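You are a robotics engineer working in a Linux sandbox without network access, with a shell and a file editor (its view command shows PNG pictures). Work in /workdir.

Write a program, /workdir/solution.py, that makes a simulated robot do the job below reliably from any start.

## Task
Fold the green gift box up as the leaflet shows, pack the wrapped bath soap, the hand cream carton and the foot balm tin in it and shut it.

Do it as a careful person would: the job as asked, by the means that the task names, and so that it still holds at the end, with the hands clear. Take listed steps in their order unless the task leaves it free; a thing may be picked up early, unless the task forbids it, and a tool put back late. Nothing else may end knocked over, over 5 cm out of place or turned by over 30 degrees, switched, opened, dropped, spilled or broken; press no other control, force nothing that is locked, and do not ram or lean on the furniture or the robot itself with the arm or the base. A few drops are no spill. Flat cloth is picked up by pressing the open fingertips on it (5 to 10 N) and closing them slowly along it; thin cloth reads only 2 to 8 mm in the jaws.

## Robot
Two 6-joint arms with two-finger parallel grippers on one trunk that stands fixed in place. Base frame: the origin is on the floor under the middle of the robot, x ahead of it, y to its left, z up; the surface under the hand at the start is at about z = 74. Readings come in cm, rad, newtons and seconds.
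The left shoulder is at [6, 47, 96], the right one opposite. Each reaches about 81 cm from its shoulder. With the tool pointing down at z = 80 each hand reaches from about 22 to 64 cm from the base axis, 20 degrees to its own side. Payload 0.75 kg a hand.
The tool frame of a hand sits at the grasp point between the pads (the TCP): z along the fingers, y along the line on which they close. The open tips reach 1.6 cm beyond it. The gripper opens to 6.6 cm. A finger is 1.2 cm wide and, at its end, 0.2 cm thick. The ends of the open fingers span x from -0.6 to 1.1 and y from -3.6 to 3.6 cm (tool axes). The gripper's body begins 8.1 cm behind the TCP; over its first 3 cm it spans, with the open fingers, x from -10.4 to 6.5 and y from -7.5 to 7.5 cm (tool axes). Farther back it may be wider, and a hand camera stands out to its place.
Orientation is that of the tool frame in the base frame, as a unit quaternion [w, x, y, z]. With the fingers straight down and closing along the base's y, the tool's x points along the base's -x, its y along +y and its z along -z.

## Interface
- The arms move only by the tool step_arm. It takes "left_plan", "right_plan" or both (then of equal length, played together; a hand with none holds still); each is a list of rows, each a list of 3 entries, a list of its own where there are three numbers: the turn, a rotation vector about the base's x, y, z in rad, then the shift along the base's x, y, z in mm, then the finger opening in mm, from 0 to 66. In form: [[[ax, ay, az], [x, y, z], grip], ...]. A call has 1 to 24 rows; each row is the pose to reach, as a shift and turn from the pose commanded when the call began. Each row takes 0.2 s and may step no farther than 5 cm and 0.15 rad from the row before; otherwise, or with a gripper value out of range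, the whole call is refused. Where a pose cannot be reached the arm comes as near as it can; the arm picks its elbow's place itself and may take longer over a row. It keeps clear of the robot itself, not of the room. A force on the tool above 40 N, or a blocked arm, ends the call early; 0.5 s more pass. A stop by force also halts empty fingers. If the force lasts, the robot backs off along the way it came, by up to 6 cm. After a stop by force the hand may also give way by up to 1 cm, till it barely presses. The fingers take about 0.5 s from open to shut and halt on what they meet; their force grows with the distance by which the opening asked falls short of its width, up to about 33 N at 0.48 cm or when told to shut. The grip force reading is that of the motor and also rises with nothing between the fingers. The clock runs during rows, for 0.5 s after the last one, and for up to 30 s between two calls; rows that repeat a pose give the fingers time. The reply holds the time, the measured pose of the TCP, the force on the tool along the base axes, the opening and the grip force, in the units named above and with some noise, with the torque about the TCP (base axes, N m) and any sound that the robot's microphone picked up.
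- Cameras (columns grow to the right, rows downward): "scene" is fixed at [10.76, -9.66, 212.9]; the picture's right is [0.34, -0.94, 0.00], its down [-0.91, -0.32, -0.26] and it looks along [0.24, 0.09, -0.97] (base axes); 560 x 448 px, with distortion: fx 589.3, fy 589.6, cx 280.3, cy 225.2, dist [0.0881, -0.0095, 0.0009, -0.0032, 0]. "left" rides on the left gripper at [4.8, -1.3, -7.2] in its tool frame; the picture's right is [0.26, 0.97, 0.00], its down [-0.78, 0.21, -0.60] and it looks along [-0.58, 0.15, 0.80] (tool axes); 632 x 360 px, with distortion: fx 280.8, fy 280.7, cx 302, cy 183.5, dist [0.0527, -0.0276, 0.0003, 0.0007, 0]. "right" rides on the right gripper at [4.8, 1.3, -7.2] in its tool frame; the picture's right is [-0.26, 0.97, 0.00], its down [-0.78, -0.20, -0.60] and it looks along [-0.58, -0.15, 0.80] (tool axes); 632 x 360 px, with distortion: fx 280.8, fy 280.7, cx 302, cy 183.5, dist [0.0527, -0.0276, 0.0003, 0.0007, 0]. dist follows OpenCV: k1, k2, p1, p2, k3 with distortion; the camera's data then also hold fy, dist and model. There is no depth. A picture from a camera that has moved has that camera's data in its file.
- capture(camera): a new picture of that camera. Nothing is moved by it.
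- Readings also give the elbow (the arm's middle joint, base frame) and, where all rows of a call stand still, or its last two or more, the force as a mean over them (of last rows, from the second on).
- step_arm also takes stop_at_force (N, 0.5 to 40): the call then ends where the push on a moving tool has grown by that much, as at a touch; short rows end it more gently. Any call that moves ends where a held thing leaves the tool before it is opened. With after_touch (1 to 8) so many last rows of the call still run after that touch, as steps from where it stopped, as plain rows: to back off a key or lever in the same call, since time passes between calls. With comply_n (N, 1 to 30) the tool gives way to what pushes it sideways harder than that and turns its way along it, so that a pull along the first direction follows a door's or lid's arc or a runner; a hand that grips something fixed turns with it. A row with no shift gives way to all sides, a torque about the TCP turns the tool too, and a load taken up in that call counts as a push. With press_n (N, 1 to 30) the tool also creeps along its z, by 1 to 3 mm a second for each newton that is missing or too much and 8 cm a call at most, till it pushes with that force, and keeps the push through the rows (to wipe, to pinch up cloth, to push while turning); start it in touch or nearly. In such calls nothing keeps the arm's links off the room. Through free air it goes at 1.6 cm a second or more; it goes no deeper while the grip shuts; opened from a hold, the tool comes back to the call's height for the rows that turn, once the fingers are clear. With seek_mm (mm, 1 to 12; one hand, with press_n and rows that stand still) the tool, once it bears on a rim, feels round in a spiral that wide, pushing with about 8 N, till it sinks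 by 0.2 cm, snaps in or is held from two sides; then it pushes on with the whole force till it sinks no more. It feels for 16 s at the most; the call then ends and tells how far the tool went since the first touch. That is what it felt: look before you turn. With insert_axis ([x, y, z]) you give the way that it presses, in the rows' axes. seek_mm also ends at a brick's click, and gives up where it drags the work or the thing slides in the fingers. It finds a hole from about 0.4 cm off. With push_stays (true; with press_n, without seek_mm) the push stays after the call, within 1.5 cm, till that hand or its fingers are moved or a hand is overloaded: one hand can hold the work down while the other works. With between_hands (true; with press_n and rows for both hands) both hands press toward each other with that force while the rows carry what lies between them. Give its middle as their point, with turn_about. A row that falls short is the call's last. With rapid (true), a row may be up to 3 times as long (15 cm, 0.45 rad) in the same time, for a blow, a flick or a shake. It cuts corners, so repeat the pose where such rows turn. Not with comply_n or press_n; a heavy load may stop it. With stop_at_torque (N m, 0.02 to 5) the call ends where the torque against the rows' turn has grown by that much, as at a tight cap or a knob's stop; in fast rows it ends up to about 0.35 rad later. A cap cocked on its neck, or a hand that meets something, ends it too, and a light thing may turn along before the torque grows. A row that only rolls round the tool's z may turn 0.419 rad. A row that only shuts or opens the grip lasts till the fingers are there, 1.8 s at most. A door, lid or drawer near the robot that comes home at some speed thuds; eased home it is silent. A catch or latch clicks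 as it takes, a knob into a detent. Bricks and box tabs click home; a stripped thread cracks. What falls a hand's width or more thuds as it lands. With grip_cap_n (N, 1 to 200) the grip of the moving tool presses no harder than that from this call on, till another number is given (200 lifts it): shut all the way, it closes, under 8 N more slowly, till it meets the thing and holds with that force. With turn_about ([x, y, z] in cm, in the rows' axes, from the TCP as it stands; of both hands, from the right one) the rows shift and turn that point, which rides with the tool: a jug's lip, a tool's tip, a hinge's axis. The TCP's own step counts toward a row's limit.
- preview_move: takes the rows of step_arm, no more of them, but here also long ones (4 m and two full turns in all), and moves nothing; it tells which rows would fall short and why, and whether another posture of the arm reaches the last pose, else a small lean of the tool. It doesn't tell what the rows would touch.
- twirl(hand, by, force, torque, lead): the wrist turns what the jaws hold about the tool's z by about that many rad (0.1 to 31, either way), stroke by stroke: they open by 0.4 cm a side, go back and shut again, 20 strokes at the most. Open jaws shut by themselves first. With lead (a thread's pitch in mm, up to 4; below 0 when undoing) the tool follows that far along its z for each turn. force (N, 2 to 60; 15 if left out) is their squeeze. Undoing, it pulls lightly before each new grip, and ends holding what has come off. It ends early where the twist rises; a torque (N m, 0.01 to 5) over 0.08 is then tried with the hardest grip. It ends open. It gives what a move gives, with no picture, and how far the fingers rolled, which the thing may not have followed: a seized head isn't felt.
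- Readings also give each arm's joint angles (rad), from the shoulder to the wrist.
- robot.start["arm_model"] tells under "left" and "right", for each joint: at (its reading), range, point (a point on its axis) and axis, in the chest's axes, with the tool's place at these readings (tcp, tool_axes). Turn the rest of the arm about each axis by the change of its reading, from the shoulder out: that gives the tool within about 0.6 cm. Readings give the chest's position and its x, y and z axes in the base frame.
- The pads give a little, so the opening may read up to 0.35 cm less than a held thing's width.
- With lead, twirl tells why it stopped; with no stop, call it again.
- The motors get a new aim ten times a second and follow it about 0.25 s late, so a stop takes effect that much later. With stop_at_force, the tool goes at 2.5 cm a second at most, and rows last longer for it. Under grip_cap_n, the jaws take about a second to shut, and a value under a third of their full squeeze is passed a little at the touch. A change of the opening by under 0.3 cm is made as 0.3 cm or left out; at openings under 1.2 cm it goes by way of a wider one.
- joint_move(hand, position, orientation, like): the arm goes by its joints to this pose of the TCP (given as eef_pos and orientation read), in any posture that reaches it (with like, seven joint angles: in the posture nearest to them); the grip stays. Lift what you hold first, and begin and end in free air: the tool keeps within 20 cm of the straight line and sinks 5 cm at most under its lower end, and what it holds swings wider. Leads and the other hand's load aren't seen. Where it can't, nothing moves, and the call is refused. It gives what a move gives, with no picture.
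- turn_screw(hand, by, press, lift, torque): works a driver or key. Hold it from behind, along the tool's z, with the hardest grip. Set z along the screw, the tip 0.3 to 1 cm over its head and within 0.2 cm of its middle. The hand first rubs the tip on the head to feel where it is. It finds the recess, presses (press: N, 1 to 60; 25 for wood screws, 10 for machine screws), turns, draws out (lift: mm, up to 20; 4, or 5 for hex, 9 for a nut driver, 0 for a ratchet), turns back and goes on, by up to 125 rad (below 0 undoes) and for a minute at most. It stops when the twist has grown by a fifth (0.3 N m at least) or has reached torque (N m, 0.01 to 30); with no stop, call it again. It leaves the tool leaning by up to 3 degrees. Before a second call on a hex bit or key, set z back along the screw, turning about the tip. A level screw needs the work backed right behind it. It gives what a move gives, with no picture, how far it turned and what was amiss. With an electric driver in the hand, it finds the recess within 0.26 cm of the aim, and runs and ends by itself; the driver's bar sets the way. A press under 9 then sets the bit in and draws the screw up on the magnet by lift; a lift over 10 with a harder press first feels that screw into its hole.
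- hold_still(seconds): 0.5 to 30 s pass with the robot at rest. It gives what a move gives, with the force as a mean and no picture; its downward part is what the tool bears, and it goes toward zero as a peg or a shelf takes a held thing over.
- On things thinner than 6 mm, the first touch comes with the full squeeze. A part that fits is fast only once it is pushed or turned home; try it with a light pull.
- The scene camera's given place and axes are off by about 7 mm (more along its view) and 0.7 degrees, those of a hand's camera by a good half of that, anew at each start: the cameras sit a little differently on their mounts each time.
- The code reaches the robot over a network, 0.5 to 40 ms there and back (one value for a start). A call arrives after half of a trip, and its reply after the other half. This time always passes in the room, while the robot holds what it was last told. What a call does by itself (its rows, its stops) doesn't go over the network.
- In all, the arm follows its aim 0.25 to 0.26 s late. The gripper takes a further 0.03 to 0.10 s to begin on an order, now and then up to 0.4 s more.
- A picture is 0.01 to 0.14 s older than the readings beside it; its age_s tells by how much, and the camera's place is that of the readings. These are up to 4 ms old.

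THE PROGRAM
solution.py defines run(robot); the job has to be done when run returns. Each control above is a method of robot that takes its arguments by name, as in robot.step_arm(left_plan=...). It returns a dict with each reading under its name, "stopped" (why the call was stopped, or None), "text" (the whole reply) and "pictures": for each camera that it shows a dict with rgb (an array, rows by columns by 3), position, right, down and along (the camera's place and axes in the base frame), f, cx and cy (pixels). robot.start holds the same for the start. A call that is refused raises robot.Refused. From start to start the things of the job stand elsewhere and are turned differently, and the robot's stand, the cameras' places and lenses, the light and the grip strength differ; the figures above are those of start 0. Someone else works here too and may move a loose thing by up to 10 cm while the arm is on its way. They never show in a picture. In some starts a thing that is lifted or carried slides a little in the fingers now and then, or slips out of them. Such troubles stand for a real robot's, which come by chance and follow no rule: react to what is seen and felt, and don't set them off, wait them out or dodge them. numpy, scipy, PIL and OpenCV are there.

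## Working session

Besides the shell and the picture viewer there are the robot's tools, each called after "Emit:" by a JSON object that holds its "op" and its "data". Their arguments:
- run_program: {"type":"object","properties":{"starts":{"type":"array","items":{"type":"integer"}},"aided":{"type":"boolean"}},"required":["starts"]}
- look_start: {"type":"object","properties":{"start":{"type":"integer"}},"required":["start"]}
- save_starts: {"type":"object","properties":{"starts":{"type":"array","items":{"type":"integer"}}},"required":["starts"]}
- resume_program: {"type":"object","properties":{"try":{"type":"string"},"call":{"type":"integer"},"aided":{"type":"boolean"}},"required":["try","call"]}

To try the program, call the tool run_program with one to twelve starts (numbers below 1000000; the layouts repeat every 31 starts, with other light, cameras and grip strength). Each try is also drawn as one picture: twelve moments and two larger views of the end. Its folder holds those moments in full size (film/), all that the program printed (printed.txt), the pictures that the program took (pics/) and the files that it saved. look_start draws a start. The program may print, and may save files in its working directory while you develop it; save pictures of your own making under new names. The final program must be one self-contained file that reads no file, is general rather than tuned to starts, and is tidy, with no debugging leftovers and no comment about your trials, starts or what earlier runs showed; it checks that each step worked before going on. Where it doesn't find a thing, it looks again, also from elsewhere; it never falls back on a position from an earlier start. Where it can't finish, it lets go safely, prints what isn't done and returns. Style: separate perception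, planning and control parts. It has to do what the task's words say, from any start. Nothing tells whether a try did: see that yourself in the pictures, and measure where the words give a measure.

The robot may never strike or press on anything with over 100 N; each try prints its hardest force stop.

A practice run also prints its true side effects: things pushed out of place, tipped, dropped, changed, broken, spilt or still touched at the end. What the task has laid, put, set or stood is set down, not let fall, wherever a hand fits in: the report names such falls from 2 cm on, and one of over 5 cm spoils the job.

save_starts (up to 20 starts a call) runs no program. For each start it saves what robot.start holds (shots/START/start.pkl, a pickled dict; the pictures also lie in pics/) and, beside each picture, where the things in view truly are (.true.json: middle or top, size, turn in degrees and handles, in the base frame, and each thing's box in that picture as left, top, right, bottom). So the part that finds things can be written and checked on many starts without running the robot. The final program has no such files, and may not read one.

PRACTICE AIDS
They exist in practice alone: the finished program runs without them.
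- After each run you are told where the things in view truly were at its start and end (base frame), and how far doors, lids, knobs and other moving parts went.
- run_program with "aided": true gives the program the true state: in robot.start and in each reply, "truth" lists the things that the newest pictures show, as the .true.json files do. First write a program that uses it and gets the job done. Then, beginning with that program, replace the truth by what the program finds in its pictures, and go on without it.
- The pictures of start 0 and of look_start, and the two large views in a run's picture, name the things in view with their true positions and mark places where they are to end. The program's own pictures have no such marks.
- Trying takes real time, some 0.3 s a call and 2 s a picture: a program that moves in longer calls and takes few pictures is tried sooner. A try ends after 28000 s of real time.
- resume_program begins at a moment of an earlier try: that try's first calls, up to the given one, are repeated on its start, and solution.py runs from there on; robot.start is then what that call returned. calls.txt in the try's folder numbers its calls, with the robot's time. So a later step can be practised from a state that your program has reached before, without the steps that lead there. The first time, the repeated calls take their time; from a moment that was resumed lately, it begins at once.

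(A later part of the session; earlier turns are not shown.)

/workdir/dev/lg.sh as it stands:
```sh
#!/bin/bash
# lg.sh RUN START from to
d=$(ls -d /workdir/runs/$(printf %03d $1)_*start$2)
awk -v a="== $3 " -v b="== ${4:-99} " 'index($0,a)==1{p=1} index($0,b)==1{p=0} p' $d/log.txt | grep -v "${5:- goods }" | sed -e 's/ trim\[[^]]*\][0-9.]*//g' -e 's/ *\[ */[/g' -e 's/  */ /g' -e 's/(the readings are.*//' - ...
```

```bash
cd /workdir; cat src/d_plan.py
```

```text
# ---------------------------------------------------------------- planning

class Way(namedtuple('Way', 'p R gap force point', defaults=(None, None, None, None, ZERO))):
    """A waypoint: `point` (tool axes) is at p, the tool is turned to R and pushes with `force`.

    What is None stays as it was.
    """

    def tcp(self):
        return self.p - self.R @ self.point

    def shifted(self, by):
        return self._replace(p=self.p + by)


class Leg:
    """The way from one waypoint to the next: straight for its point, or straight in the joints."""

    def __init__(self, hand, start, way, by_joints):
        self.hand, self.start, self.by_joints = hand, start, by_joints
        self.origin = start.p + start.R @ way.point
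        self.end = Way(*(old if new is None else new for old, new in zip(start._replace(p=self.origin), way[:4])),
                       way.point)
        self.twist = to_rotvec(self.end.R @ start.R.T)
        self.joints = [inverse(hand, w.tcp(), w.R) for w in (start, self.end)]

    def at(self, share):
        if self.by_joints:
            p, R = forward(self.hand, self.joints[0] * (1 - share) + self.joints[1] * share)
        else:
            R = from_rotvec(self.twist * share) @ self.start.R
            p = self.origin * (1 - share) + self.end.p * share - R @ self.end.point
        return Way(p, R, self.end.gap, self.start.force * (1 - share) + self.end.force * share)

    def rows(self, speed, turn_rate, force_rate):
        ways = [self.at(share) for share in np.linspace(0, 1, 7 if self.by_joints else 2)]
        most = max(max(norm(b.p - a.p) / speed, norm(to_rotvec(b.R @ a.R.T)) / turn_rate,
                       norm(b.force - a.force) / force_rate) for a, b in zip(ways, ways[1:]))
        return max(1, int(np.ceil(most * (len(ways) - 1) - 1e-6)))


def stacked(ways):
    """The places and axes of the tool at some waypoints, and their widest opening."""
    return np.array([w.tcp() for w in ways]), np.array([w.R for w in ways]), max(w.gap for w in ways)


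def placed(points, poses):
    """Points near the origin, turned and shifted by each of the poses."""
    shifts = np.pad(poses[:, None, :2], ((0, 0), (0, 0), (0, 1)))
    return points @ np.swapaxes(turn(UP, poses[:, 2]), 1, 2) + shifts


def apart(balls, others):
    """The gap between two sets of balls."""
    (a, a_radii), (b, b_radii) = balls, others
    return (norm(a[..., None, :] - b.reshape(-1, 3)) - a_radii[:, None] - np.resize(b_radii, b.size // 3)).min((-1, -2))


def clear_of(balls, cloud):
    return (cKDTree(cloud).query(balls[0])[0] - balls[1]).min(-1)


class Plan:
    """One style of doing a piece of work on the box: the hand and its key waypoints.

    `lifted` are points to which it lifts card, and PUSH is how hard it presses down.
    """
    STYLES, PUSH = (), 8

    def __init__(self, box, *style):
        self.box, self.style, self.liking, self.trust, self.lifted = box, style, 0., 1., box.origin[None]
        self.hand, self.keys = self.lay_out(*style)

    @classmethod
    def options(cls, box, *given):
        return [cls(box, *given, *style) for style in itertools.product(*cls.STYLES)]

    def again(self, box):
        return type(self)(box, *self.style)

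    def balls(self):
        return arm_balls(self.hand, *stacked(self.keys))

    def spares_box(self):
        """Whether the hand's body keeps off the table and the box."""
        middles, radii = self.balls()
        body = (middles[:, 6:], radii[6:])
        return clear_of(body, self.box.cloud()).min() > 0.3 and (body[0][..., 2] - body[1]).min() > TABLE + 0.5


class Bend(Plan):
    """Bends a panel up: the inner finger pins the card by the crease, the outer one lifts the edge."""
    STYLES, PUSH = (HANDS, (1, -1), (0, -3, 3)), 22
    TILT = 48

    def lay_out(self, name, hand, sign, along):
        panel = PANELS[name]
        self.name, self.sign, self.out = name, sign, self.box.R @ panel.outward
        self.width = ((panel.outline - panel.crease) @ panel.outward).max()
        along *= 0.5 if 'wing' in name else 1
        self.crease = self.box.to_base(panel.crease + along * np.cross(UP, panel.outward) + CARD * UP)
        self.liking, raised = -0.1 * abs(along), self.box.folded({name: 45})
        self.lifted = np.vstack([raised.on(n, p.outline) for n, p in PANELS.items() if name in (n, p.parent)])
        near, far = self.crease - 0.8 * self.out, self.crease - 3.6 * self.out
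        return hand, [self.way(near + 8 * UP, 0, 66), self.way(near, -2, 66),
                      self.way(near, self.TILT, 58), self.way(far, self.TILT, 12)]

    def way(self, tip, tilt, gap, force=None, opening=None):
        """The inner fingertip at `tip`, with the fingers truly `opening` apart."""
        return Way(tip, tool_axes(lean(self.out, tilt), self.sign * self.out), gap, force,
                   fingertip(-self.sign, gap if opening is None else opening))


class Ear(Plan):
    """Swings an ear round its upright hinge, held by its top edge."""
    STYLES = ((1, -1),)
    PEAK = 162

    def lay_out(self, name, sign):
        self.name, self.sign, self.corner = name, sign, np.sign(PANELS[name].crease)
        ways = [self.way(angle, 30) for angle in (0, 55, 110, self.PEAK + 5)]
        return 'right' if 'front' in name else 'left', [ways[0].shifted(6 * UP), *ways, ways[2].shifted(6 * UP)]

    def way(self, angle, gap):
        along = self.box.R @ (self.corner * (-sin(angle), cos(angle), 0))
        across = self.box.R @ (self.corner * (cos(max(angle, 0)), sin(max(angle, 0)), 0))
        hinge = self.box.to_base(self.corner * (9.65, 8.32, 0) + 3.7 * UP)
        return Way(hinge + 3.9 * along, tool_axes(-UP, self.sign * across), gap, None, TIPS)


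class Pin(Plan):
    """Holds the box down with shut fingers on a level face of it."""
    STYLES, PUSH = ((30, 20), (0, -25, 25), (90, 270, 0, 180)), 22

    def lay_out(self, hand, spot, tilt, heading, roll):
        towards = self.box.R @ turn(UP, heading) @ Y * MIRROR[hand]
        R = tool_axes(lean(towards, tilt), np.cross(UP, towards)) @ turn(UP, roll)
        self.way = Way(self.box.at(*spot) + 0.6 * abs(R[2, 0]) * UP, R, 0, None, TIPS)
        self.liking = -0.1 * spot[2] - 0.004 * abs(heading) - 0.1 * (roll % 180 == 0)
        return hand, [self.way.shifted(9 * UP), self.way.shifted(4 * UP), self.way]

    def spares_box(self):
        cloud = self.box.cloud()
        standing = np.vstack([cloud[cloud[:, 2] > self.way.p[2] + 1.2], ZERO])
        return super().spares_box() and clear_of(self.balls(), standing).min() > 0.4


class Front(Plan):
    """Rolls the front wall, its top and the inner wall over the ears, with the right hand."""
    STYLES = (((3.3, 12), (5, -4)),)

    def lay_out(self, style):
        self.back, (self.aside, self.slant) = self.box.R[:, 1], style
        self.trust = 1 if self.slant > 0 else 0.15
        return 'right', [self.way(-21.5, 9, 38, 48), self.way(-20.6, 0, 20, 66), self.way(-21, 0.2, 42, 45),
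                         self.way(-12, 3.6, -12, 0), self.rolling(-20, 2, 56, 20), self.rolling(-9.6, 3.6, 55, 58),
                         self.rolling(-8.9, 2.2, -12, 12)]

    def way(self, y, z, tilt, gap, push=None, opening=None):
        """The outer fingertip at y, z in the box's axes; `push` is (backward, downward)."""
        return Way(self.box.at(0, y, z), tool_axes(lean(self.back, tilt), self.back), gap,
                   None if push is None else push[0] * self.back - push[1] * UP,
                   fingertip(-1, gap if opening is None else opening))

    def rolling(self, y, z, tilt, gap, push=None):
        """Like `way`, but off the middle and, when upright, leaning away from the left hand."""
        way = self.way(y, z, tilt, gap, push).shifted(self.aside * self.box.R[:, 0])
        return way._replace(R=turn(self.back, np.interp(tilt, [5, 30], [self.slant, 0])) @ way.R)


class Seat(Plan):
    """Presses on the wall top with the flat back of a left finger, so that the tabs go into their slots."""
    STYLES = (((-6.3, 0, 1), (-7.2, -8, 1), (-7, 40, -1)),)

    def lay_out(self, style):
        x, heading, sign = style
        towards = self.box.R @ turn(UP, heading) @ -Y
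        R = tool_axes(lean(towards, 61), sign * UP)
        self.way = Way(self.box.at(x, -8.1, 5.85), R, 0, None, np.array([0.3, -0.95 * sign, -0.3]))
        return 'left', [self.way.shifted(4 * UP - 3 * towards), self.way]


class LidLift(Plan):
    """Lifts the lid by its flap with the left hand, pulling it straight so that the back wall's crease bends."""
    STYLES = ((1, -1), (-45, -30))
    TOP = 62

    def lay_out(self, sign, steepest):
        self.sign, self.steepest, self.flap = sign, steepest, max(self.box.angles['lid flap'], 60)
        self.rest = max(self.box.angles['back wall'] + 0.75 * self.box.angles['lid'], 0)
        self.liking = -0.05 * (steepest + 45)
        return 'left', [self.way(0, 30).shifted(6 * UP)] + [self.way(a, 30) for a in (0, self.TOP / 2, self.TOP)]

    def way(self, angle, gap, pull=0.):
        box = self.box.folded({'back wall': angle, 'lid': min(0.3 * angle, 8), 'lid flap': self.flap})
        back = box.R[:, 1]
        R = tool_axes(lean(-back, max(90 - self.flap - angle, self.steepest)), self.sign * back)
        return Way(box.on('lid flap', (0, 32.3, 0)), R, gap, box.frames['lid'][0] @ (0, pull, 0.3 * pull), TIPS)


class LidPush(Plan):
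    """Pushes the lid from behind with the left hand."""
    STYLES = ((1, -1),)

    def lay_out(self, sign):
        self.sign, self.back = sign, self.box.R[:, 1]
        under = self.way(9, 12, 13, 2.6, 55)
        return 'left', [under.shifted(13 * self.back + 12 * UP), under.shifted(6.5 * self.back + 3.5 * UP), under,
                        self.way(96, 15, 4.3, 0.2, 52), self.straddle(54), self.straddle(85)]

    def axes(self, tilt):
        return tool_axes(lean(-self.back, tilt), self.sign * self.back)

    def way(self, wall, lid, up, behind, tilt):
        """The shut fingers `up` cm from the lid's crease and `behind` its outside."""
        box = self.box.folded({'back wall': wall, 'lid': lid})
        return Way(box.on('lid', (0, 13.96 + up, -behind)) + 0.2 * UP, self.axes(tilt), 0, None, TIPS)

    def straddle(self, lid, forward=0., down=0.):
        """One finger on the lid and the other behind the back wall."""
        tip = self.way(90, lid, 4.3, CARD / 2, 0).p
        tilt = np.clip(34 + (70 - lid) * 0.55, 22, 50)
        gap = min((8.85 - self.box.to_local(tip)[1]) / cos(tilt) * 10, 66)
        return Way(tip, self.axes(tilt), gap, -forward * self.back - down * UP, fingertip(-self.sign, gap))


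class Tuck(Plan):
    """Steadies the front wall, then guides the lid's flap in, with the right hand's shut fingers."""
    STYLES = ((1, -1),)

    def lay_out(self, sign):
        self.back = self.box.R[:, 1]
        self.R = tool_axes(lean(self.back, 45), sign * self.back)
        return 'right', [self.way(-10, 12), self.way(-8.6, 5.7), self.way(-12, 7), self.way(-5.5, 5.7)]

    def way(self, y, z):
        return Way(self.box.at(0, y, z), self.R, 0, None, TIPS)

    def on_flap(self, lid, flap, before=0., push=0.):
        box = self.box.folded({'back wall': 89, 'lid': lid, 'lid flap': flap})
        return Way(box.on('lid flap', (0, 33, -CARD / 2 - before)), self.R, 0, push * self.back, TIPS)


class Carry(Plan):
    """Takes the box by a side that stands."""
    STYLES = (HANDS, (1, -1), (0, -4, 4), (0, -20, 20))

    def lay_out(self, name, hand, sign, along, slant):
        panel, R = PANELS[name], self.box.frames[name][0]
        fingers = R @ (Y * sin(slant) - panel.outward * cos(slant))
        self.way = Way(self.box.on(name, panel.crease + 3.6 * panel.outward + along * Y),
                       tool_axes(fingers, sign * R[:, 2]), 30, None, TIPS)
        self.liking = -0.01 * abs(slant) - 0.03 * abs(along)
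        return hand, [self.way.shifted(7 * UP), self.way]


class Drag(Plan):
    """Slides the flat blank with both fingertips on its floor."""
    STYLES = (HANDS, (1, -1), range(0, 360, 45), (0, 20, 35))

    def lay_out(self, hand, sign, heading, tilt):
        towards = self.box.R @ turn(UP, heading) @ X
        R = tool_axes(lean(towards, tilt), sign * np.cross(UP, towards))
        self.way, self.liking = Way(self.box.at(0, 0, CARD), R, 66, None, TIPS), -0.01 * tilt
        return hand, [self.way.shifted(8 * UP), self.way]


class Transfer:
    """Takes a good across its width and sets it down as `target`, on the table or in a box.

    Into a box it is lowered a little too far back and then brought forward, so that it lands on nothing.
    """

    def __init__(self, good, target, box, hand, sign, slant):
        self.good, self.target, self.box, self.hand, self.style = good, target, box, hand, (hand, sign, slant)
        self.pick, self.place = (
            Way(g.at(0.6 * sin(slant), 0, z + 0.6 + 0.3 * abs(sin(slant))),
                tool_axes(lean(g.R[:, 0], slant), sign * g.R[:, 1]), min(10 * good.width + spare, 66), None, TIPS)
            for g, z, spare in ((good, 0, 20), (target, CARD if box else 0, 10)))
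        self.entry = self.place.shifted(1.1 * box.R[:, 1] if box else ZERO)
        self.lookout = self.pick.shifted(9 * UP + 2.5 * self.pick.R[:, 0] * FLAT)._replace(gap=66)
        self.load = (good.ring(GOOD_HEIGHT / 2, 0.8) - self.pick.tcp()) @ self.pick.R

    def again(self, good, target):
        """The same style for slightly different poses."""
        def like(new, old):
            return new.moved((*new.pose[:2], old.pose[2] + wrap(new.pose[2] - old.pose[2], 180)))

        good = good.moved((*good.pose[:2], self.good.pose[2])) if good.name == 'tin' else like(good, self.good)
        return Transfer(good, like(target, self.target), self.box, *self.style)


GRID = np.stack(np.meshgrid(np.arange(26, 58, 1.5), np.arange(-16, 32, 2.)), -1).reshape(-1, 2)
HANDY, MIDDLE = np.array([[44., -28., TABLE], [35., -5., TABLE]])
PACKING = {'soap': (2.6, -2.9), 'carton': (-3.8, -0.4), 'tin': (2.1, 4.8)}
PARKING = {hand: Way(np.array([33., -42 * MIRROR[hand], 101]), DOWN, 66) for hand in HANDS}


class Room:
    """What is known to stand on the table, and the choices that follow from it."""
    ENOUGH, PLENTY = 0.8, 2.5

    def __init__(self):
        self.table = self.leaflet = self.box = None
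        self.goods, self.offsets = {}, dict.fromkeys(HANDS, np.zeros(6))

    def ease(self, hand, p, R, gap, push=8):
        """How many cm poses keep from the robot's body, the leaflet and, pressing down, the joints' ends."""
        q = inverse(hand, p, R) - self.offsets[hand] + SAG + push * SAG_PER_NEWTON
        joints = 25 * np.minimum(q - JOINT_LOW, JOINT_HIGH - q).min(-1)
        stretch = (UPPER_ARM + FOREARM) * (np.cos(0.075) - np.cos((q[..., 2] - ELBOW_OFFSET) / 2))
        middles, radii = arm_balls(hand, p, R, gap)
        free = np.minimum(np.maximum(middles[..., 0] - STAND_FRONT, middles[..., 2] - STAND_TOP),
                          self.leaflet.distance(middles)) - radii
        return np.min([joints, 1.5 * stretch, free.min(-1), norm((p - SHOULDER[hand]) * FLAT) - 17], axis=0)

    def rate(self, plan, poses=None):
        """A plan's least ease; with poses, that of a plan made at the origin, at each of them."""
        p, R, gap = stacked(plan.keys)
        tips, lifted = np.array([key.p for key in plan.keys]), plan.lifted
        if poses is not None:
            (p, tips, lifted), R = (placed(x, poses) for x in (p, tips, lifted)), turn(UP, poses[:, 2])[:, None] @ R
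        support = np.where(tips[..., 2] < TABLE + 1, self.table.inside(tips) + 0.5, np.inf)
        unbroken = np.abs(np.diff(inverse(plan.hand, p, R), axis=-2)).max((-1, -2)) < 3
        least = np.minimum(self.ease(plan.hand, p, R, gap, plan.PUSH), support).min(-1)
        least = np.where(unbroken, np.minimum(least, lifted[..., 0].min(-1) - STAND_FRONT + 1), -9)
        return np.minimum(least, plan.trust * np.minimum(least, 2 * self.PLENTY))

    def best(self, plans, beside=None):
        """The easiest plan, if any will do; `beside` is a plan of the other hand to keep off."""
        def score(plan):
            room = min(self.rate(plan), self.PLENTY)
            if beside and room > 0:
                room = min(room, apart(plan.balls(), beside.balls()).min() - 2)
            return room + plan.liking if room > 0 else -np.inf

        plan = max(plans, key=score, default=None)
        return plan if plan and score(plan) > -np.inf else None

    def rate_work(self, work, poses):
        """For each pose of the box, the ease of a piece of work: a list of plans' kinds."""
        rating = np.full(len(poses), self.PLENTY)
        for kind, *given in work:
            best = np.full(len(poses), -9.)
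            for plan in kind.options(Box(), *given):
                unsure = (best < rating) & (rating > -1)
                if unsure.any():
                    best[unsure] = np.maximum(best[unsure], self.rate(plan, poses[unsure]))
            rating = np.minimum(rating, best)
        return rating

    def footing(self, poses):
        """How well the box would lie on the table, and clear of the leaflet and, unless flat, the stand."""
        stand = STAND_FRONT if max(self.box.angles['left side'], self.box.angles['right side']) > 30 else 0
        cloud = placed(Box(angles=self.box.angles).cloud()[::2], poses)
        middle = placed(np.array([(x, y, TABLE) for x in (-6, 6) for y in (-8, 22)]), poses)
        return np.min([self.leaflet.distance(cloud).min(1), cloud[..., 0].min(1) - stand,
                       self.table.inside(middle).min(1)], axis=0)

    def stations(self, works, may_turn):
        """Poses of the box for the first work and as many of the next as can be, the best first."""
        yaws = np.arange(-60., 61, 10) if may_turn else self.box.pose[2:]
        poses = np.array([(*spot, yaw) for spot in GRID for yaw in yaws])
        rating = np.minimum(self.footing(poses), self.PLENTY)
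        poses, rating, worth = poses[rating > 0.5], rating[rating > 0.5], np.zeros((rating > 0.5).sum())
        good = np.ones(len(poses), bool)
        for i, work in enumerate(works):
            better = np.minimum(rating[good], self.rate_work(work, poses[good]))
            keep = better > (self.ENOUGH + 0.7 if i else min(self.ENOUGH + 0.7, better.max(initial=0) - 0.3))
            good[good] = keep
            rating[good], worth[good] = better[keep], i + 1
            if not good.any():
                break
        change = norm(poses[:, :2] - self.box.pose[:2]) + 0.2 * np.abs(poses[:, 2] - self.box.pose[2])
        score = 0.6 * worth + rating - 0.025 * change
        return [poses[i] for i in np.argsort(-score) if worth[i] and rating[i] > 0][:60]

    def haul(self, target):
        """A hold on the box and the poses, on the way to `target`, through which it can take it."""
        poses, box = np.linspace(self.box.pose, target, 13), Box(angles=self.box.angles)
        footing = self.footing(poses)
        if footing.min() < min(footing[0] - 0.3, 0.5):
            return None, poses[:1]
        sides = [side for side in ('left side', 'right side') if box.angles[side] > 70]
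        plans = [plan for side in sides for plan in Carry.options(box, side)] or Drag.options(box)
        best = (0, None, 1)
        for plan in plans:
            ease = np.minimum.accumulate(np.minimum(self.rate(plan, poses), self.PLENTY))
            count = (ease > 0.3).sum()
            score = count + ease[count - 1] + plan.liking
            if count > 3 and score > best[0] and plan.spares_box():
                best = (score, plan.again(self.box), count)
        return best[1], poses[:best[2]]

    def first_haul(self, targets):
        """The haul to the best target that one hold reaches, or else as far as one gets."""
        hauls = []
        for rank, target in enumerate(targets):
            plan, poses = self.haul(target)
            if plan and np.allclose(poses[-1], target) and (rank < 20 or not hauls):
                return plan, poses
            hauls += [(plan, poses)] if plan else []
        if not hauls:
            raise Trouble('the box cannot be brought within reach')
        return hauls[0]

    def cloud(self, without=None):
        return np.vstack([self.box.cloud()] + [good.cloud() for name, good in self.goods.items() if name != without])

    def transfer(self, good, targets, into_box=False):
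        """The best way to bring a good to one of the targets, or None."""
        def turned(thing):
            turns = range(0, 360, 15) if thing.name == 'tin' else (0, 180)
            return [thing.moved(thing.pose + (0, 0, by)) for by in turns]

        cloud, best, box = self.cloud(good.name), (-np.inf, None), self.box if into_box else None

        def room(hand, *ways):
            p, R, gap = stacked(ways)
            ease = self.ease(hand, p, R, gap).min()
            if ease < 0.7:
                return -np.inf
            middles, radii = arm_balls(hand, p[0], R[0], ways[0].gap)
            free = min(clear_of((middles, radii), cloud) + 0.6, (middles[6:, 2] - radii[6:]).min() - TABLE - 0.5)
            return min(ease, self.PLENTY) + 2 * min(free, 1) if free > 0 else -np.inf

        for hand, slant in itertools.product(HANDS, (0, 12, 24, 34, 44)):
            for sign in (1, -1):
                picks = [(room(hand, t.pick, t.lookout), t.good)
                         for t in (Transfer(g, g, box, hand, sign, slant) for g in turned(good))]
                first, held = max(picks, key=lambda pair: pair[0])
                for target in targets if first > -np.inf else ():
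                    plan = Transfer(held, target, box, hand, sign, slant)
                    score = min(first, room(hand, plan.place, plan.entry, plan.entry.shifted(9 * UP))) - 0.03 * slant
                    best = max(best, (score - 0.5 * (hand == 'left'), plan), key=lambda pair: pair[0])
        return best[1]

    def pull(self, good):
        """A hand and two waypoints for its shut fingers that slide a good by its top to a handier place."""
        cloud, top, best = self.cloud(good.name), good.at(0, 0, GOOD_HEIGHT + 0.3), (-np.inf, None)
        shifts = [9 * turn(UP, heading) @ X for heading in range(0, 360, 20)]
        shifts = [shift for shift in shifts if self.table.inside(top + shift) > 6
                  and cKDTree(cloud).query(good.cloud() + np.linspace(shift / 3, shift, 4)[:, None])[0].min() > 2]
        for shift in sorted(shifts, key=lambda shift: norm(top + shift - HANDY))[:3]:
            for hand, heading, tilt, roll in itertools.product(HANDS, range(0, 360, 30), (0, 20, 40), (0, 90, 180, 270)):
                towards = turn(UP, heading) @ X
                R = tool_axes(lean(towards, tilt), np.cross(UP, towards)) @ turn(UP, roll)
                ways = [Way(top + by, R, 0, None, TIPS) for by in (ZERO, shift, 8 * UP, shift + 8 * UP)]
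                p, R, gap = stacked(ways)
                ease = min(self.ease(hand, p, R, gap).min(), clear_of(arm_balls(hand, p, R, gap), cloud).min())
                score = min(ease, self.PLENTY) - 0.01 * tilt - 0.3 * norm(top + shift - HANDY)
                if ease > 0.3 and score > best[0]:
                    best = (score, (hand, *ways[:2]))
        if best[1] is None:
            raise Trouble(f'the {good.name} is out of reach')
        return best[1]

    def waiting_places(self, good, keep_off):
        """Poses for a good to wait in, clear of some balls; the handiest first."""
        poses = np.array(list(itertools.product(range(26, 72, 2), range(-50, 12, 2), range(0, 180, 45))), float)
        poses = poses[(self.table.inside(poses) > 5.5) & (norm(poses[:, :2] - SHOULDER['right'][:2]) < 68)]
        rings, cloud = placed(Good(good.name, 0, 0, 0).cloud()[::2], poses), self.cloud(good.name)
        middles = np.vstack([cloud] + [middles.reshape(-1, 3) for middles, _ in keep_off])
        radii = np.concatenate([np.ones(len(cloud))] + [np.resize(r, m.size // 3) for m, r in keep_off])
        distances, nearest = cKDTree(middles).query(rings, 8)
        free = np.min([(distances - radii[nearest]).min((1, 2)) - 4, self.table.inside(rings).min(1) - 3,
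                       self.leaflet.distance(rings).min(1) - 8], axis=0)
        score = np.minimum(free, 1) - 0.03 * norm(poses[:, :2] - (42, -38))
        best = [np.flatnonzero(poses[:, 2] == yaw) for yaw in range(0, 180, 45)]
        best = [i for among in best for i in among[np.argsort(-score[among])[:4]] if score[i] > score.max() - 1.5]
        return [Good(good.name, *poses[i] + (0, 0, by)) for i in best for by in (0, 180)]

    def route(self, hand, start, end, other, load=None):
        """Waypoints, joined in the joints, that keep clear of all that is known, and by how much.

        `other` are the other arm's balls and `load` the points of a held good in tool axes.
        """
        cloud, gap = self.cloud(), max(start.gap, end.gap)

        def clearance(ways):
            p, R, _ = stacked(ways)
            middles, radii = arm_balls(hand, p, R, gap)
            free = [self.ease(hand, p, R, gap) + 1, clear_of((middles, radii), cloud),
                    apart((middles, radii), other) - 1.5, (middles[..., 2] - radii).min(-1) - TABLE]
            if load is not None:
                free.append(clear_of((p[:, None] + load @ np.swapaxes(R, 1, 2), GOOD_HEIGHT / 2), cloud))
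            return np.min(free, axis=0)

        def raised(way, z, pulled=0.):
            inward = (np.array([33., way.tcp()[1], 0]) - way.tcp()) * FLAT * pulled
            return Way(way.tcp() + UP * max(z - way.tcp()[2], 0) + inward, way.R, gap)

        wanted = np.minimum(clearance([start, end._replace(gap=gap)]) - 0.4, 1.5)
        best = (-np.inf, None)
        for z, pulled in ((0, 0), (86, 0), (91, 0), (97, 0), (91, 0.6), (97, 1), (104, 0.6)):
            vias = [raised(start, z, pulled), raised(end, z, pulled)] if z else []
            ways = [start, *vias, raised(end, 0)]
            samples = [Leg(hand, a, b._replace(force=ZERO), True).at(share)
                       for a, b in zip([start] + [w._replace(force=ZERO) for w in ways[1:]], ways[1:])
                       for share in np.linspace(0, 1, 12)]
            near = [norm(stacked(samples)[0] - way.tcp()) for way in (start, end)]
            needed = np.min([want + 0.15 * np.maximum(d - 2, 0) for want, d in zip(wanted, near)], axis=0)
            spare = (clearance(samples) - np.minimum(needed, 1.5)).min()
            best = max(best, (spare, vias + [end]), key=lambda pair: pair[0])
            if spare >= 0:
                break
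        return best[1], best[0]


def lookouts(room, hand, target):
    """Poses from which a hand's camera sees a point, with its joints at varied angles."""
    m, towards = MIRROR[hand], (target - SHOULDER[hand]) * FLAT
    heading, ways = np.degrees(np.arctan2(towards[1], towards[0])), []
    for yaw, roll, pitch, height in ((0, 0, 10, 30), (50, -25, 0, 25), (-50, 25, 0, 25), (-80 * m, -20 * m, -10, 23),
                                     (20 * m, 20 * m, -20, 28), (-30 * m, 0, -30, 23)):
        R = turn(UP, heading) @ turn(Y, pitch) @ turn(X, roll) @ turn(UP, yaw) @ DOWN
        sight = R @ unit([-0.33, 0, 0.94])
        ideal = target + sight * height / sight[2] - R @ MOUNTS[hand][0]
        spots = ideal + np.array(list(itertools.product(range(-24, 25, 3), range(-24, 25, 3), (0, 4))))
        ease = room.ease(hand, spots, np.broadcast_to(R, (len(spots), 3, 3)), 66)
        ways.append(Way(spots[np.argmax(10 * np.minimum(ease, 4) - norm(spots - ideal))], R, 66))
    return ways
```

```bash
cd /workdir; cat src/e_control.py; cat src/a_head.py
```

```text
# ---------------------------------------------------------------- control

FRICTION = np.radians([0.2, 0.72, 0.35, 0.05, 0.1, 0.15])
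STIFFNESS = np.array([90, 286, 215, 60, 90, 15.])


class Arm:
    """One arm: its readings, its known errors and what it was last told.

    `goal` is where the tool is meant to be and how hard it pushes there.  `command` is the
    pose that the robot is asked for to that end, with sag, friction and push allowed for.
    """

    def __init__(self, hand, reading):
        self.hand = hand
        self.offsets, self.trim, self.lag, self.heading = np.zeros((4, 6))
        self.read(reading)
        self.goal = Way(*self.pose(), 66, ZERO)
        position, axes = camera_pose(reading['pictures'][hand])
        self.from_camera = (self.goal.p - position) @ axes, axes.T @ self.goal.R
        self.command = forward(hand, self.q + SAG)

    def read(self, reading):
        R = Rotation.from_quat(np.roll(reading[f'{self.hand}_orientation'], -1)).as_matrix()
        self.q = inverse(self.hand, np.array(reading[f'{self.hand}_eef_pos']), R)
        self.gap, self.squeeze = 10 * reading[f'{self.hand}_finger_gap'], reading[f'{self.hand}_grasp_force']

    def read_picture(self, picture):
        position, axes = camera_pose(picture)
        self.q = inverse(self.hand, position + axes @ self.from_camera[0], axes @ self.from_camera[1])

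    def pose(self):
        return forward(self.hand, self.q + self.offsets + self.trim)

    def at(self, point):
        p, R = self.pose()
        return p + R @ point

    def balls(self):
        return arm_balls(self.hand, *self.pose(), self.gap)

    def correct(self, offsets, trim):
        """Take on new errors without moving."""
        q = inverse(self.hand, self.goal.p, self.goal.R) + offsets + trim - self.offsets - self.trim
        self.goal = Way(*forward(self.hand, q), self.goal.gap, self.goal.force)
        self.offsets, self.trim = offsets, trim

    def trim_by(self, error):
        """Allow for a small shift and turn of the tool that its camera has shown."""
        J, scale = jacobian(self.hand, self.q) / doubt(0.05, 0.1)[:, None], np.radians(1.5)
        trim = np.linalg.solve(J.T @ J + np.eye(6) / scale ** 2, J.T @ (error / doubt(0.05, 0.1)))
        self.correct(self.offsets, self.trim + trim)

    def wound(self, way):
        """The joint angles for a waypoint, and how far the push winds the soft joints up."""
        q = inverse(self.hand, way.p, way.R)
        if not way.force.any():
            return q, np.zeros(6)
        return q, way.force @ jacobian(self.hand, q, TIPS)[:3] / 100 / STIFFNESS

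    def commands(self, rows):
        before, poses = sum(self.wound(self.goal)), []
        for row in rows:
            q, wind = self.wound(row)
            if norm(forward(self.hand, q)[0] - row.p) > 0.5 or np.abs(q + wind - before).max() > 1:
                raise Setback(f'the {self.hand} hand cannot reach {row.p.round(1)}')
            moving = np.clip(self.heading + (q + wind - before) / 0.002, -1, 1)
            self.heading = np.where(np.abs(wind) > 0.7 * FRICTION, np.sign(wind), moving)
            before = q + wind
            asked = before - self.offsets - self.trim + SAG + self.lag + FRICTION * self.heading
            poses.append(forward(self.hand, np.minimum(asked, JOINT_HIGH - 0.005)))
        return poses


class Hands:
    """Drives both arms along waypoints."""

    def __init__(self, robot):
        self.robot, self.clicks = robot, 0
        self.arms = {hand: Arm(hand, robot.start) for hand in HANDS}

    def __getitem__(self, hand):
        return self.arms[hand]

    def call(self, tool, **arguments):
        try:
            reply = getattr(self.robot, tool)(**arguments)
        except self.robot.Refused as refusal:
            raise Setback(f'{tool} was refused: {refusal}') from refusal
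        for arm in self.arms.values():
            arm.read(reply)
        self.clicks += ' '.join(re.findall('heard:.*', reply['text'])).count('click')
        return reply

    def capture(self, camera):
        picture = self.robot.capture(camera=camera)['pictures'][camera]
        if camera in HANDS:
            self[camera].read_picture(picture)
        return picture

    def wait(self, seconds):
        self.call('hold_still', seconds=seconds)

    def follow(self, plans, speed=3., turn_rate=0.12, force_rate=5., hold=1, by_joints=False, **options):
        """Play a list of waypoints for each hand in `plans`, at so many cm, rad and N a row."""
        rows, last = {hand: [] for hand in plans}, {hand: self[hand].goal for hand in plans}
        for ways in zip(*plans.values()):
            legs = {hand: Leg(hand, last[hand], way, by_joints) for hand, way in zip(plans, ways)}
            count = max(leg.rows(speed, turn_rate, force_rate) for leg in legs.values())
            for hand, leg in legs.items():
                rows[hand] += [leg.at((i + 1) / count) for i in range(count)]
                last[hand] = rows[hand][-1]
        queue = {}
        for hand in plans:
            rows[hand] += [last[hand]] * hold
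            if by_joints:
                self[hand].lag = np.zeros(6)
            queue[hand] = list(zip(rows[hand], self[hand].commands(rows[hand])))
        self.play(queue, options)

    def play(self, queue, options):
        """Send rows until all are done.  A card that slips from the fingers only interrupts them."""
        slips = 0
        while any(queue.values()):
            self.shorten_steps(queue)
            plans = {f'{hand}_plan': [[to_rotvec(R @ self[hand].command[1].T).tolist(),
                                       (10 * (p - self[hand].command[0])).tolist(),
                                       float(np.clip(row.gap, 0, 66))] for row, (p, R) in rows[:24]]
                     for hand, rows in queue.items()}
            reply = self.call('step_arm', **plans, **options)
            stop = re.search(r'in row (\d+)', reply['stopped'] or '')
            short = re.search(r'out of reach.*?row (\d+)', reply['text'])
            done = int(stop.group(1)) - 1 if stop else int(short.group(1)) if short else 24
            for hand, rows in queue.items():
                if done:
                    self[hand].goal, self[hand].command = rows[:done][-1]
                del rows[:done]
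            if reply['stopped']:
                slips, left = slips + 1, max(map(len, queue.values()))
                slipped = 'held thing left' in reply['text'] and slips < 7
                for hand, arm in self.arms.items():
                    if not slipped:
                        arm.goal, arm.lag = Way(*arm.pose(), arm.goal.gap, ZERO), np.zeros(6)
                    elif hand not in queue and arm.goal.force.any():
                        queue[hand] = [(arm.goal, arm.command)] * left
                    arm.command = forward(hand, arm.q + SAG)
                if not slipped:
                    raise Setback(f'a move was stopped: {reply["stopped"]}')
            elif short:
                raise Setback('a pose was out of reach')

    def shorten_steps(self, queue):
        """Halve steps that are longer than a row may be."""
        i = 0
        while i < max(map(len, queue.values())):
            steps = {hand: (rows[i - 1][1] if i else self[hand].command, rows[i][1]) for hand, rows in queue.items()}
            if all(norm(b[0] - a[0]) < 4.9 and norm(to_rotvec(b[1] @ a[1].T)) < 0.147 for a, b in steps.values()):
                i += 1
                continue
            for hand, (a, b) in steps.items():
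                halfway = ((a[0] + b[0]) / 2, from_rotvec(to_rotvec(b[1] @ a[1].T) / 2) @ a[1])
                queue[hand].insert(i, (queue[hand][i][0], halfway))

    def go(self, hand, *ways, **options):
        self.follow({hand: ways}, **options)

    def take_bearings(self, hand):
        """In free air, see that the arm is about at its goal; if not, reckon its command anew."""
        arm = self[hand]
        if norm(arm.pose()[0] - arm.goal.p) > 1.2:
            arm.command = forward(hand, arm.q + SAG + arm.lag + FRICTION * arm.heading)
            self.go(hand, Way())

    def settle(self, hand):
        """In free air, take out what the arm falls short of its goal."""
        arm = self[hand]
        for _ in range(3):
            if norm(arm.pose()[0] - arm.goal.p) < 0.12:
                return
            short = inverse(hand, arm.goal.p, arm.goal.R) - arm.offsets - arm.trim - arm.q
            arm.lag = np.clip(arm.lag + short, -0.03, 0.03)
            arm.heading = np.where(np.abs(short) > 0.0015, np.sign(short), arm.heading)
            self.go(hand, Way())

    def touch(self, hand, way, **options):
        """Come down lightly on what is expected at a waypoint; returns where it was met."""
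        self.go(hand, way.shifted(1.2 * UP), **options)
        self.settle(hand)
        self.go(hand, way, way._replace(force=-6 * UP), speed=0.6)
        return self[hand].at(way.point)

    def lift_off(self, hand, by, gap=None):
        """Stop pushing and draw back."""
        self.go(hand, Way(gap=gap, force=ZERO), Way(self[hand].pose()[0] + by), force_rate=8, hold=0)


"""Fold the green gift box, pack the three goods in it and shut it.

The parts, in order: geometry, models (arms, box, goods), perception, planning,
control, skills and the job.  Lengths are in cm, angles in degrees, joint angles
and rotation vectors in rad, finger openings in mm and forces in N.

The box's own axes: the origin is under the middle of its floor, +y points to the
lid, -y to the front wall, z up.  A hinge reads 0 when flat and 90 when folded.
"""
import itertools
import re
from collections import namedtuple

import cv2
import numpy as np
from scipy.ndimage import binary_opening, binary_propagation, gaussian_filter, map_coordinates
from scipy.optimize import least_squares
from scipy.spatial import cKDTree
from scipy.spatial.transform import Rotation


class Trouble(Exception):
    """A step could not be done."""


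class Setback(Trouble):
    """A step went wrong, but may be tried again."""


class Cramped(Setback):
    """The hands have no room for a step where the box now stands."""


# ---------------------------------------------------------------- geometry

X, Y, UP = np.eye(3)
ZERO = np.zeros(3)
FLAT = np.array([1., 1., 0.])
DOWN = np.diag([-1., 1., -1.])
TABLE = 74.


def sin(deg):
    return np.sin(np.radians(deg))


def cos(deg):
    return np.cos(np.radians(deg))


def norm(v):
    return np.linalg.norm(v, axis=-1)


def unit(v):
    return np.asarray(v, float) / norm(v)


def wrap(deg, period=360):
    return (deg + period / 2) % period - period / 2


def spin(axis, rad):
    """Rotation matrix (or a stack of them) about a unit axis."""
    x, y, z = axis
    cross = np.array([[0, -z, y], [z, 0, -x], [-y, x, 0]])
    rad = np.asarray(rad, float)[..., None, None]
    return np.eye(3) + np.sin(rad) * cross + (1 - np.cos(rad)) * (cross @ cross)


def turn(axis, deg):
    return spin(axis, np.radians(deg))


def from_rotvec(w):
    return spin(w / (norm(w) + 1e-12), norm(w))


def to_rotvec(R):
    return Rotation.from_matrix(R).as_rotvec()


def lean(towards, deg):
    """The direction that points down and by `deg` towards a level direction."""
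    return unit(towards) * sin(deg) - UP * cos(deg)


def tool_axes(fingers, closing):
    """The tool frame with its fingers and its closing line along these directions."""
    z = unit(fingers)
    y = unit(closing - z * (closing @ z))
    return np.c_[np.cross(y, z), y, z]
```

```bash
cd /workdir; cat dev/wrap.py; for s in 366 349 365; do echo "=== $s"; cat runs/109_start$s/printed.txt | tail -20; done
```

```text
"""dev wrapper: logging, truth comparison, checkpoints"""
import sys,pickle,glob,time,traceback,re; sys.path.insert(0,'/workdir/dev')
import numpy as np, prog, model
from prog import *
np.set_printoptions(precision=1,suppress=True,linewidth=220)
def ab(k): return ''.join(w[0] for w in k.split())
NAMES={'soap':'wrapped bath soap','carton':'hand cream carton','tin':'foot balm tin'}
class Spy:
    def __init__(s,robot): s.r=robot; s.start=robot.start; s.Refused=robot.Refused; s.n=0; s.truth={}; s.note(robot.start); s.pics=[]; s.job=None; s.verbose=False
    def note(s,r):
        for t in r.get('truth',[]) or []: s.truth[t['name'].replace('green gift box ','')]=dict(t,n=s.n)
    def __getattr__(s,tool):
        def f(**kw):
            r=getattr(s.r,tool)(**kw); s.n+=1; s.note(r)
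            if tool!='capture': s.last=r
            ex=[l for l in r['text'].split('\n') if not l.startswith(('t:','left_','right_','chest','left joints','right joints','stops so')) and l.strip()]
            ex=[e for e in ex if 'held thing left' not in e]
            if ex and tool!='capture': print(f'    !{s.n}',[e[:110] for e in ex])
            if tool=='capture':
                c=kw['camera']; J=s.job
                p=dict(r['pictures'][c]); s.pics.append(dict(n=s.n,cam=c,pic=p,truth=dict(s.truth),tag='',state=pickle.dumps((J.eyes,J.room,J.hands.arms))))
            return r
        return f
    def tbox(s):
        if 'green gift box' not in s.truth: return None
        b=model.true_box(s.truth); return Box(*b.c[:2],np.degrees(b.a),{k:v for k,v in b.ang.items() if k!='floor'})
    def angles(s): return ' '.join(f"{ab(k)}={t['now']:.0f}" for k,t in sorted(s.truth.items()) if 'now' in t and abs(t['now'])>1.5)
class Dev(Job):
    def look(self,*hands,hinges=None,drift=0.8):
        S=self.hands.robot; t0=time.process_time()
        try: return super().look(*hands,hinges=hinges,drift=drift)
        finally:
            T=S.tbox(); b=self.box; who=sys._getframe(1).f_code.co_name
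            for e in S.pics[-1-len(hands):]: e['tag']=who; e['box']=b; e['hinges']=hinges; e['drift']=drift
            o=f'  #{S.n} {who} {"".join(h[0] for h in hands)} {b.pose}'
            if T: o+=f' e{b.pose-T.pose} '+' '.join(f'{ab(k)}={b.angles[k]:.0f}/{T.angles[k]:.0f}' for k in hinges or {})
            else: o+=' '+' '.join(f'{ab(k)}={b.angles[k]:.0f}' for k in hinges or {})
            for h in hands:
                a=self.hands[h]; p,R=forward(h,a.q+a.offsets); p2,R2=a.pose(); o+=f' trim{p2-p}{np.degrees(norm(to_rotvec(R2@R.T))):.1f}'
            print(o+f' w{prog.WRONG[-1]:.3f}')
    def spot_goods(self,views,names,near=None):
        m=super().spot_goods(views,names,near); S=self.hands.robot; o=''
        for n in names:
            if n in m: o+=f' {n}:-'; continue
            g=self.room.goods[n]; t=S.truth.get(NAMES[n]); o+=f' {n}{g.pose}'
            if t: d=g.pose-np.r_[t['centre'][:2],t['yaw']]; d[2]=wrap(d[2],180)*(n!='tin'); o+=f"e{d} z{t['centre'][2]} t{t['tilt']}"
        if names: print(f'  #{S.n} goods'+o)
        return m
    def move_box(self,plan,poses):
        print('  move',type(plan).__name__,plan.style,poses[0],'->',poses[-1]); return super().move_box(plan,poses)
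    def choose(self,plans,beside=None):
        p=super().choose(plans,beside)
        if sys._getframe(1).f_code.co_name not in('<listcomp>','make_ready'): print('  plan',type(p).__name__,p.style,round(float(self.room.rate(p)),1),round(float(apart(p.balls(),beside.balls()).min()),1) if beside else '')
        return p
    def peek(self,tag,cam='scene'):
        S=self.hands.robot; self.hands.capture(cam); S.pics[-1]['tag']=tag; T=S.tbox(); o=f'    #{S.n} {tag} '+S.angles()
        if T:
            o+=f' {T.pose}'
            for h in HANDS:
                a=self.hands[h]
                if not self.parked(h): o+=f" {h[0]}{T.to_local(a.at(TIPS))} g{a.gap:.0f}/{a.squeeze:.0f} F{np.array(S.last[h+'_wrist_force']).round().astype(int)}"
        print(o)
ERR=[]
_bear=Hands.take_bearings
def bear(s,hand):
    a=s[hand]; e=a.pose()[0]-a.goal.p; ERR.append(e)
    if norm(e)>1.2: print('    bearings',hand,e)
    _bear(s,hand)
Hands.take_bearings=bear
prog.WRONG=[0]
_tb=prog.track_box
def tb(*a):
    r=_tb(*a); prog.WRONG.append(r[1]); return r
prog.track_box=tb
def main(robot,resume=None,stop=None,cls=Dev,hook=None,quiet=False):
    S=Spy(robot); marks={}; first=0
    if resume:
        d=sorted(glob.glob(f'/workdir/runs/{resume[0]:03d}_*'))
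        d=[x for x in d if len(resume)<3 or x.endswith(f'start{resume[2]}')][0]
        marks=pickle.load(open(d+'/marks.pkl','rb')); first=resume[1]
        if first>20:
            e=[e for e in pickle.load(open(d+'/log2.pkl','rb')) if e['n']==first][0]; S.n=first; first=max(k for k,v in marks.items() if v[0]<=S.n)
            st=pickle.loads(e['state']); st[1].box=e.get('box',st[1].box); blob=pickle.dumps((*st,e['truth'],pickle.loads(marks[first][1])[4]))
        else: S.n,blob=marks[first]
        marks={k:v for k,v in marks.items() if k<=first}
        job=cls.__new__(cls); job.hands=Hands.__new__(Hands); job.hands.robot=S; job.hands.clicks=2*(first>8)
        job.eyes,job.room,job.hands.arms,truth,extra=pickle.loads(blob); job.__dict__.update(extra); S.truth={**truth,**S.truth}
    else: job=cls(S)
    S.job=job; t0=time.time()
    for k,v in dict(loose={},packed=set()).items(): job.__dict__.setdefault(k,v)
    import builtins; P=builtins.print; logf=open('log.txt','w')
    if quiet: builtins.print=lambda *a,**k:P(*a,**{**k,'file':logf,'flush':True})
    try:
        if hook: return hook(job)
        for i,(words,step) in enumerate(list(job.steps(robot.start.get('pictures')))):
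            if i<first: continue
            marks[i]=(S.n,pickle.dumps((job.eyes,job.room,job.hands.arms,S.truth,{k:v for k,v in job.__dict__.items() if k not in('eyes','room','hands')})))
            if stop is not None and i>=stop: break
            print(f'== {i} #{S.n} {words} [{time.time()-t0:.0f}s] {S.angles()}')
            job.persist(step)
            if i==1: print('  offsets',*[np.degrees(job.room.offsets[h]) for h in HANDS],'leaflet',job.room.leaflet.pose,'box e',job.box.pose-S.tbox().pose if S.tbox() else '')
        else: print('DONE',end=' ')
    except Exception as e:
        print('FAILED',repr(e)); 
        if not isinstance(e,Trouble): print(traceback.format_exc()[-1500:])
    finally:
        if ERR: print('travel err',np.percentile(norm(np.array(ERR)),[50,90,100]),np.mean(ERR,0))
        print(f'#{S.n} [{time.time()-t0:.0f}s]',S.angles()); pickle.dump(marks,open('marks.pkl','wb'))
        for e in S.pics: e['pic']['rgb']=cv2.imencode('.png',np.asarray(e['pic']['rgb']))[1]
        pickle.dump(S.pics,open('log2.pkl','wb'))
        if quiet:
            builtins.print=P; logf.close(); L=open('log.txt').read().split('\n'); step=''
            for l in L:
                if l.startswith('=='): step=l.split()[1]
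                if l.startswith(('Trying','FAILED')): print(step,l[:110])
            print(L[-2])
class Trace(Dev):
    """prints state after each go() made from the named functions"""
    who=('bend_once',); cam=None
    def install(self):
        H=self.hands; f0=H.follow; S=H.robot; me=self
        def follow(plans,**kw):
            f0(plans,**kw)
            fr=sys._getframe(1); names=[]
            while fr and len(names)<4: names.append((fr.f_code.co_name,fr.f_lineno)); fr=fr.f_back
            hit=[n for n in names[:2] if n[0] in me.who]
            if hit and 'settle' not in [n[0] for n in names] and 'travel' not in [n[0] for n in names]:
                h=list(plans)[0]; a=H[h]; H.capture(me.cam or h); S.pics[-1]['tag']=f'{hit[0][0]}:{hit[0][1]}'
                b=me.box; np.set_printoptions(precision=2)
                print(f"      #{S.n} L{hit[0][1]} {h[0]} +{b.to_local(a.at(fingertip(1,a.gap)))} -{b.to_local(a.at(fingertip(-1,a.gap)))} g{a.gap:.0f}/{a.goal.gap:.0f}/{a.squeeze:.0f} F{np.array(S.last[h+'_wrist_force']).round().astype(int)} T{S.tbox().pose} "+' '.join(f"{ab(k)}={S.truth[k]['now']:.0f}" for k in me.show)); np.set_printoptions(precision=1)
        H.follow=follow
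=== 366
6 FAILED Trouble('the tin is nowhere to be seen')
#294 [266s] lbe=89 lfe=-12 ls=85 rbe=89 rfe=-17 rs=81
=== 349
2 Trying again: a move was stopped: stopped in row 2 (left hand): the force on the tool passed its limit at 40 N
3 Trying again: a move was stopped: stopped in row 9 (left hand): the force on the tool passed its limit at 40 N
15 FAILED Trouble('the tin could not be moved')
#743 [621s] bw=23 fw=90 iw=94 lbe=88 lfe=90 llw=90 ls=89 lf=69 rbe=88 rfe=90 rlw=90 rs=89 wt=86
=== 365
2 Trying again: a move was stopped: stopped in row 9 (right hand): the force on the tool passed its limit at 40 
3 Trying again: a move was stopped: stopped in row 11 (right hand): the force on the tool passed its limit at 43
4 Trying again: the fingers did not take the card.
4 Trying again: the fingers did not take the card.
4 Trying again: the fingers did not take the card.
4 Trying again: the fingers did not take the card.
4 Trying again: the fingers did not take the card.
4 Trying again: the fingers did not take the card.
4 FAILED Trouble('the tin is nowhere to be seen')
#868 [568s] lbe=-3 lfe=-2 ls=34 rs=18
```

```bash
cd /workdir; dev/lg.sh 109 366 1 99 xxxx | tail -60
```

```text
 #32 goods soap:- tin[53.2 2.2 26.9]e[-0.2 -0.1 -0. ] z75.1 t0 carton[55.2 -20.5 92.9]e[-0.7 0.1 0.9] z75.1 t0
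 plan Bend ('right side', 'left', 1, 0) 5.0 
 #35 approach l[34.5 20.9 47.3] e[0.1 -0.2 -0.5] rs=-1/0 rbe=1/0 rfe=0/-0 w0.000
 #45 bend l[34.4 20.9 47.6] e[0.1 -0.3 -0.6] rs=6/7 rbe=2/0 rfe=-0/0 w0.001
 #56 bend l[34.4 21.2 47.8] e[0.1 -0.2 -0.7] rs=23/23 rbe=1/0 rfe=0/-0 w0.000
 #67 bend l[33.9 21.1 48.2] e[0.2 -0.2 -0.5] rs=38/37 rbe=1/0 rfe=0/-0 w0.000
 #78 bend l[33.6 21.3 48.3] e[0.3 -0.2 -0.7] rs=58/57 rbe=3/0 rfe=0/-0 w0.001
 #90 bend l[33.3 21.7 48.4] e[0.2 -0.2 -0.6] rs=81/81 rbe=-16/-18 rfe=-17/-18 w0.001
== 3 #90 raise the second side[109s] rbe=-18 rfe=-18 rs=81
 move Carry ('right side', 'left', 1, 4, 0)[33.3 21.7 48.4] ->[42.5 10. 20. ]
 #92 goods soap:- tin[53.2 2.2 26.9]e[-0.2 -0.1 -0. ] z75.1 t0 carton[55.2 -20.5 92.6]e[-0.7 0.1 0.6] z75.1 t0
 #94 goods soap[43.5 -4.3 152.4]e[-0.3 -0.1 -0.6] z75.1 t0
 #111 goods soap[64. -13.8 44.7]e[-0.3 -0. -0.3] z75.1 t0
 #113 goods tin[53.4 2.3 98.6]e[-0. 0. 0.] z75.1 t0
 #128 goods tin[48.1 -13.6 71.7]e[0.2 -0. 0. ] z75.1 t0
 #131 approach l[33.3 21.7 48.4] e[0.2 -0.2 -0.6] w0.000
 #138 move_box l[42.4 10.4 20.6] e[0. -0.2 -0.2] w0.001
 #139 goods soap:- tin[47.6 -13.6 11.1]e[-0.3 0. -0. ] z75.1 t0 carton[55.3 -20.5 92.4]e[-0.6 0.1 0.4] z75.1 t0
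 plan Bend ('left side', 'left', -1, -3) 3.6 
 #144 approach l[42.4 10.4 20.6] e[0. -0.2 -0.1] ls=2/0 lbe=1/0 lfe=-1/0 w0.002
 #153 bend l[42.5 10.4 20.8] e[-0. -0.3 -0.2] ls=22/21 lbe=3/0 lfe=-0/0 w0.001
 #164 bend l[42.6 10.8 21.7] e[-0. -0.2 -0.2] ls=35/36 lbe=5/0 lfe=0/0 w0.001
 #175 bend l[42.6 10.7 21.7] e[0. -0.3 -0.2] ls=57/57 lbe=2/0 lfe=-0/0 w0.001
 #187 bend l[42.6 10.7 21.5] e[0.1 -0.3 -0.4] ls=79/80 lbe=-22/-8 lfe=-7/-8 w0.001
 #198 bend l[42.5 10.7 21.8] e[0. -0.2 -0.2] ls=84/85 lbe=-11/-12 lfe=-12/-12 w0.001
== 4 #198 fold the right back ear in[197s] lbe=-12 lfe=-12 ls=85 rbe=-17 rfe=-17 rs=80
 #199 goods soap:- tin[47.6 -13.6 27. ]e[-0.3 0. -0. ] z75.1 t0 carton[55.2 -20.5 92.6]e[-0.7 0.1 0.6] z75.1 t0
 plan Ear ('right back ear', 1) 5.0 
 plan Pin ('right', (0, np.float64(-11.5), 0.28), 30, -25, 90) 5.0 10.3
 #202 approach r[42.5 10.7 21.8] e[0. -0.2 -0.2] w0.002
 #211 approach l[42.6 10.7 21.6] e[0.1 -0.2 -0.4] rbe=-18/-17 w0.001
 #220 fold_ear l[42.9 10.7 20.1] e[-0. -0.3 -0.4] rbe=89/89 rs=81/81 w0.001
== 5 #220 fold the left back ear in[218s] lbe=-12 lfe=-12 ls=85 rbe=89 rfe=-17 rs=81
 #221 goods soap:- tin[47.6 -13.6 8.1]e[-0.3 -0. -0. ] z75.1 t0 carton[55.3 -20.5 92.6]e[-0.6 0.1 0.6] z75.1 t0
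 plan Ear ('left back ear', 1) 4.2 
 #224 approach l[42.8 10.7 20.2] e[-0.1 -0.3 -0.3] lbe=-11/-12 w0.001
 #232 fold_ear l[42.6 10.6 21. ] e[-0. -0.3 -0.4] lbe=88/89 ls=85/85 w0.002
== 6 #232 fold the right front ear in[231s] lbe=89 lfe=-12 ls=85 rbe=89 rfe=-17 rs=81
 move Carry ('right side', 'left', 1, 4, -20)[42.6 10.6 21. ] ->[36.5 4. -10. ]
 #236 goods soap:- tin[47.6 -13.5 11. ]e[-0.3 0.1 -0. ] z75.1 t0 carton[55.2 -20.5 93.3]e[-0.7 0.1 1.3] z75.1 t0
 #238 goods tin[48. -13.6 116.6]e[0.1 -0. 0. ] z75.1 t0
 #252 goods tin[41.8 -7.8 30.5]e[-0.5 0.1 0. ] z75.4 t0
 #255 approach l[42.6 10.7 21.1] e[-0. -0.2 -0.2] w0.010
 #262 move_box l[36.1 4. -9.9] e[-0.2 -0.2 -0.3] w0.000
 #263 goods soap:- tin:- carton[55.3 -20.5 92. ]e[-0.6 0.1 -0. ] z75.1 t0
 #266 goods tin:-
 #267 goods tin:-
 #270 goods tin[26.6 -11.5 113.6]e[0.3 0.3 -0. ] z75.3 t1
 #272 goods tin:-
 #273 goods tin:-
 #276 goods tin:-
 #279 goods tin:-
 #282 goods tin:-
 #285 goods tin:-
 #288 goods tin:-
 #291 goods tin:-
 #294 goods tin:-
FAILED Trouble('the tin is nowhere to be seen')
travel err[0.4 0.6 0.8][-0. 0.1 -0.1]
#294[266s] lbe=89 lfe=-12 ls=85 rbe=89 rfe=-17 rs=81
```

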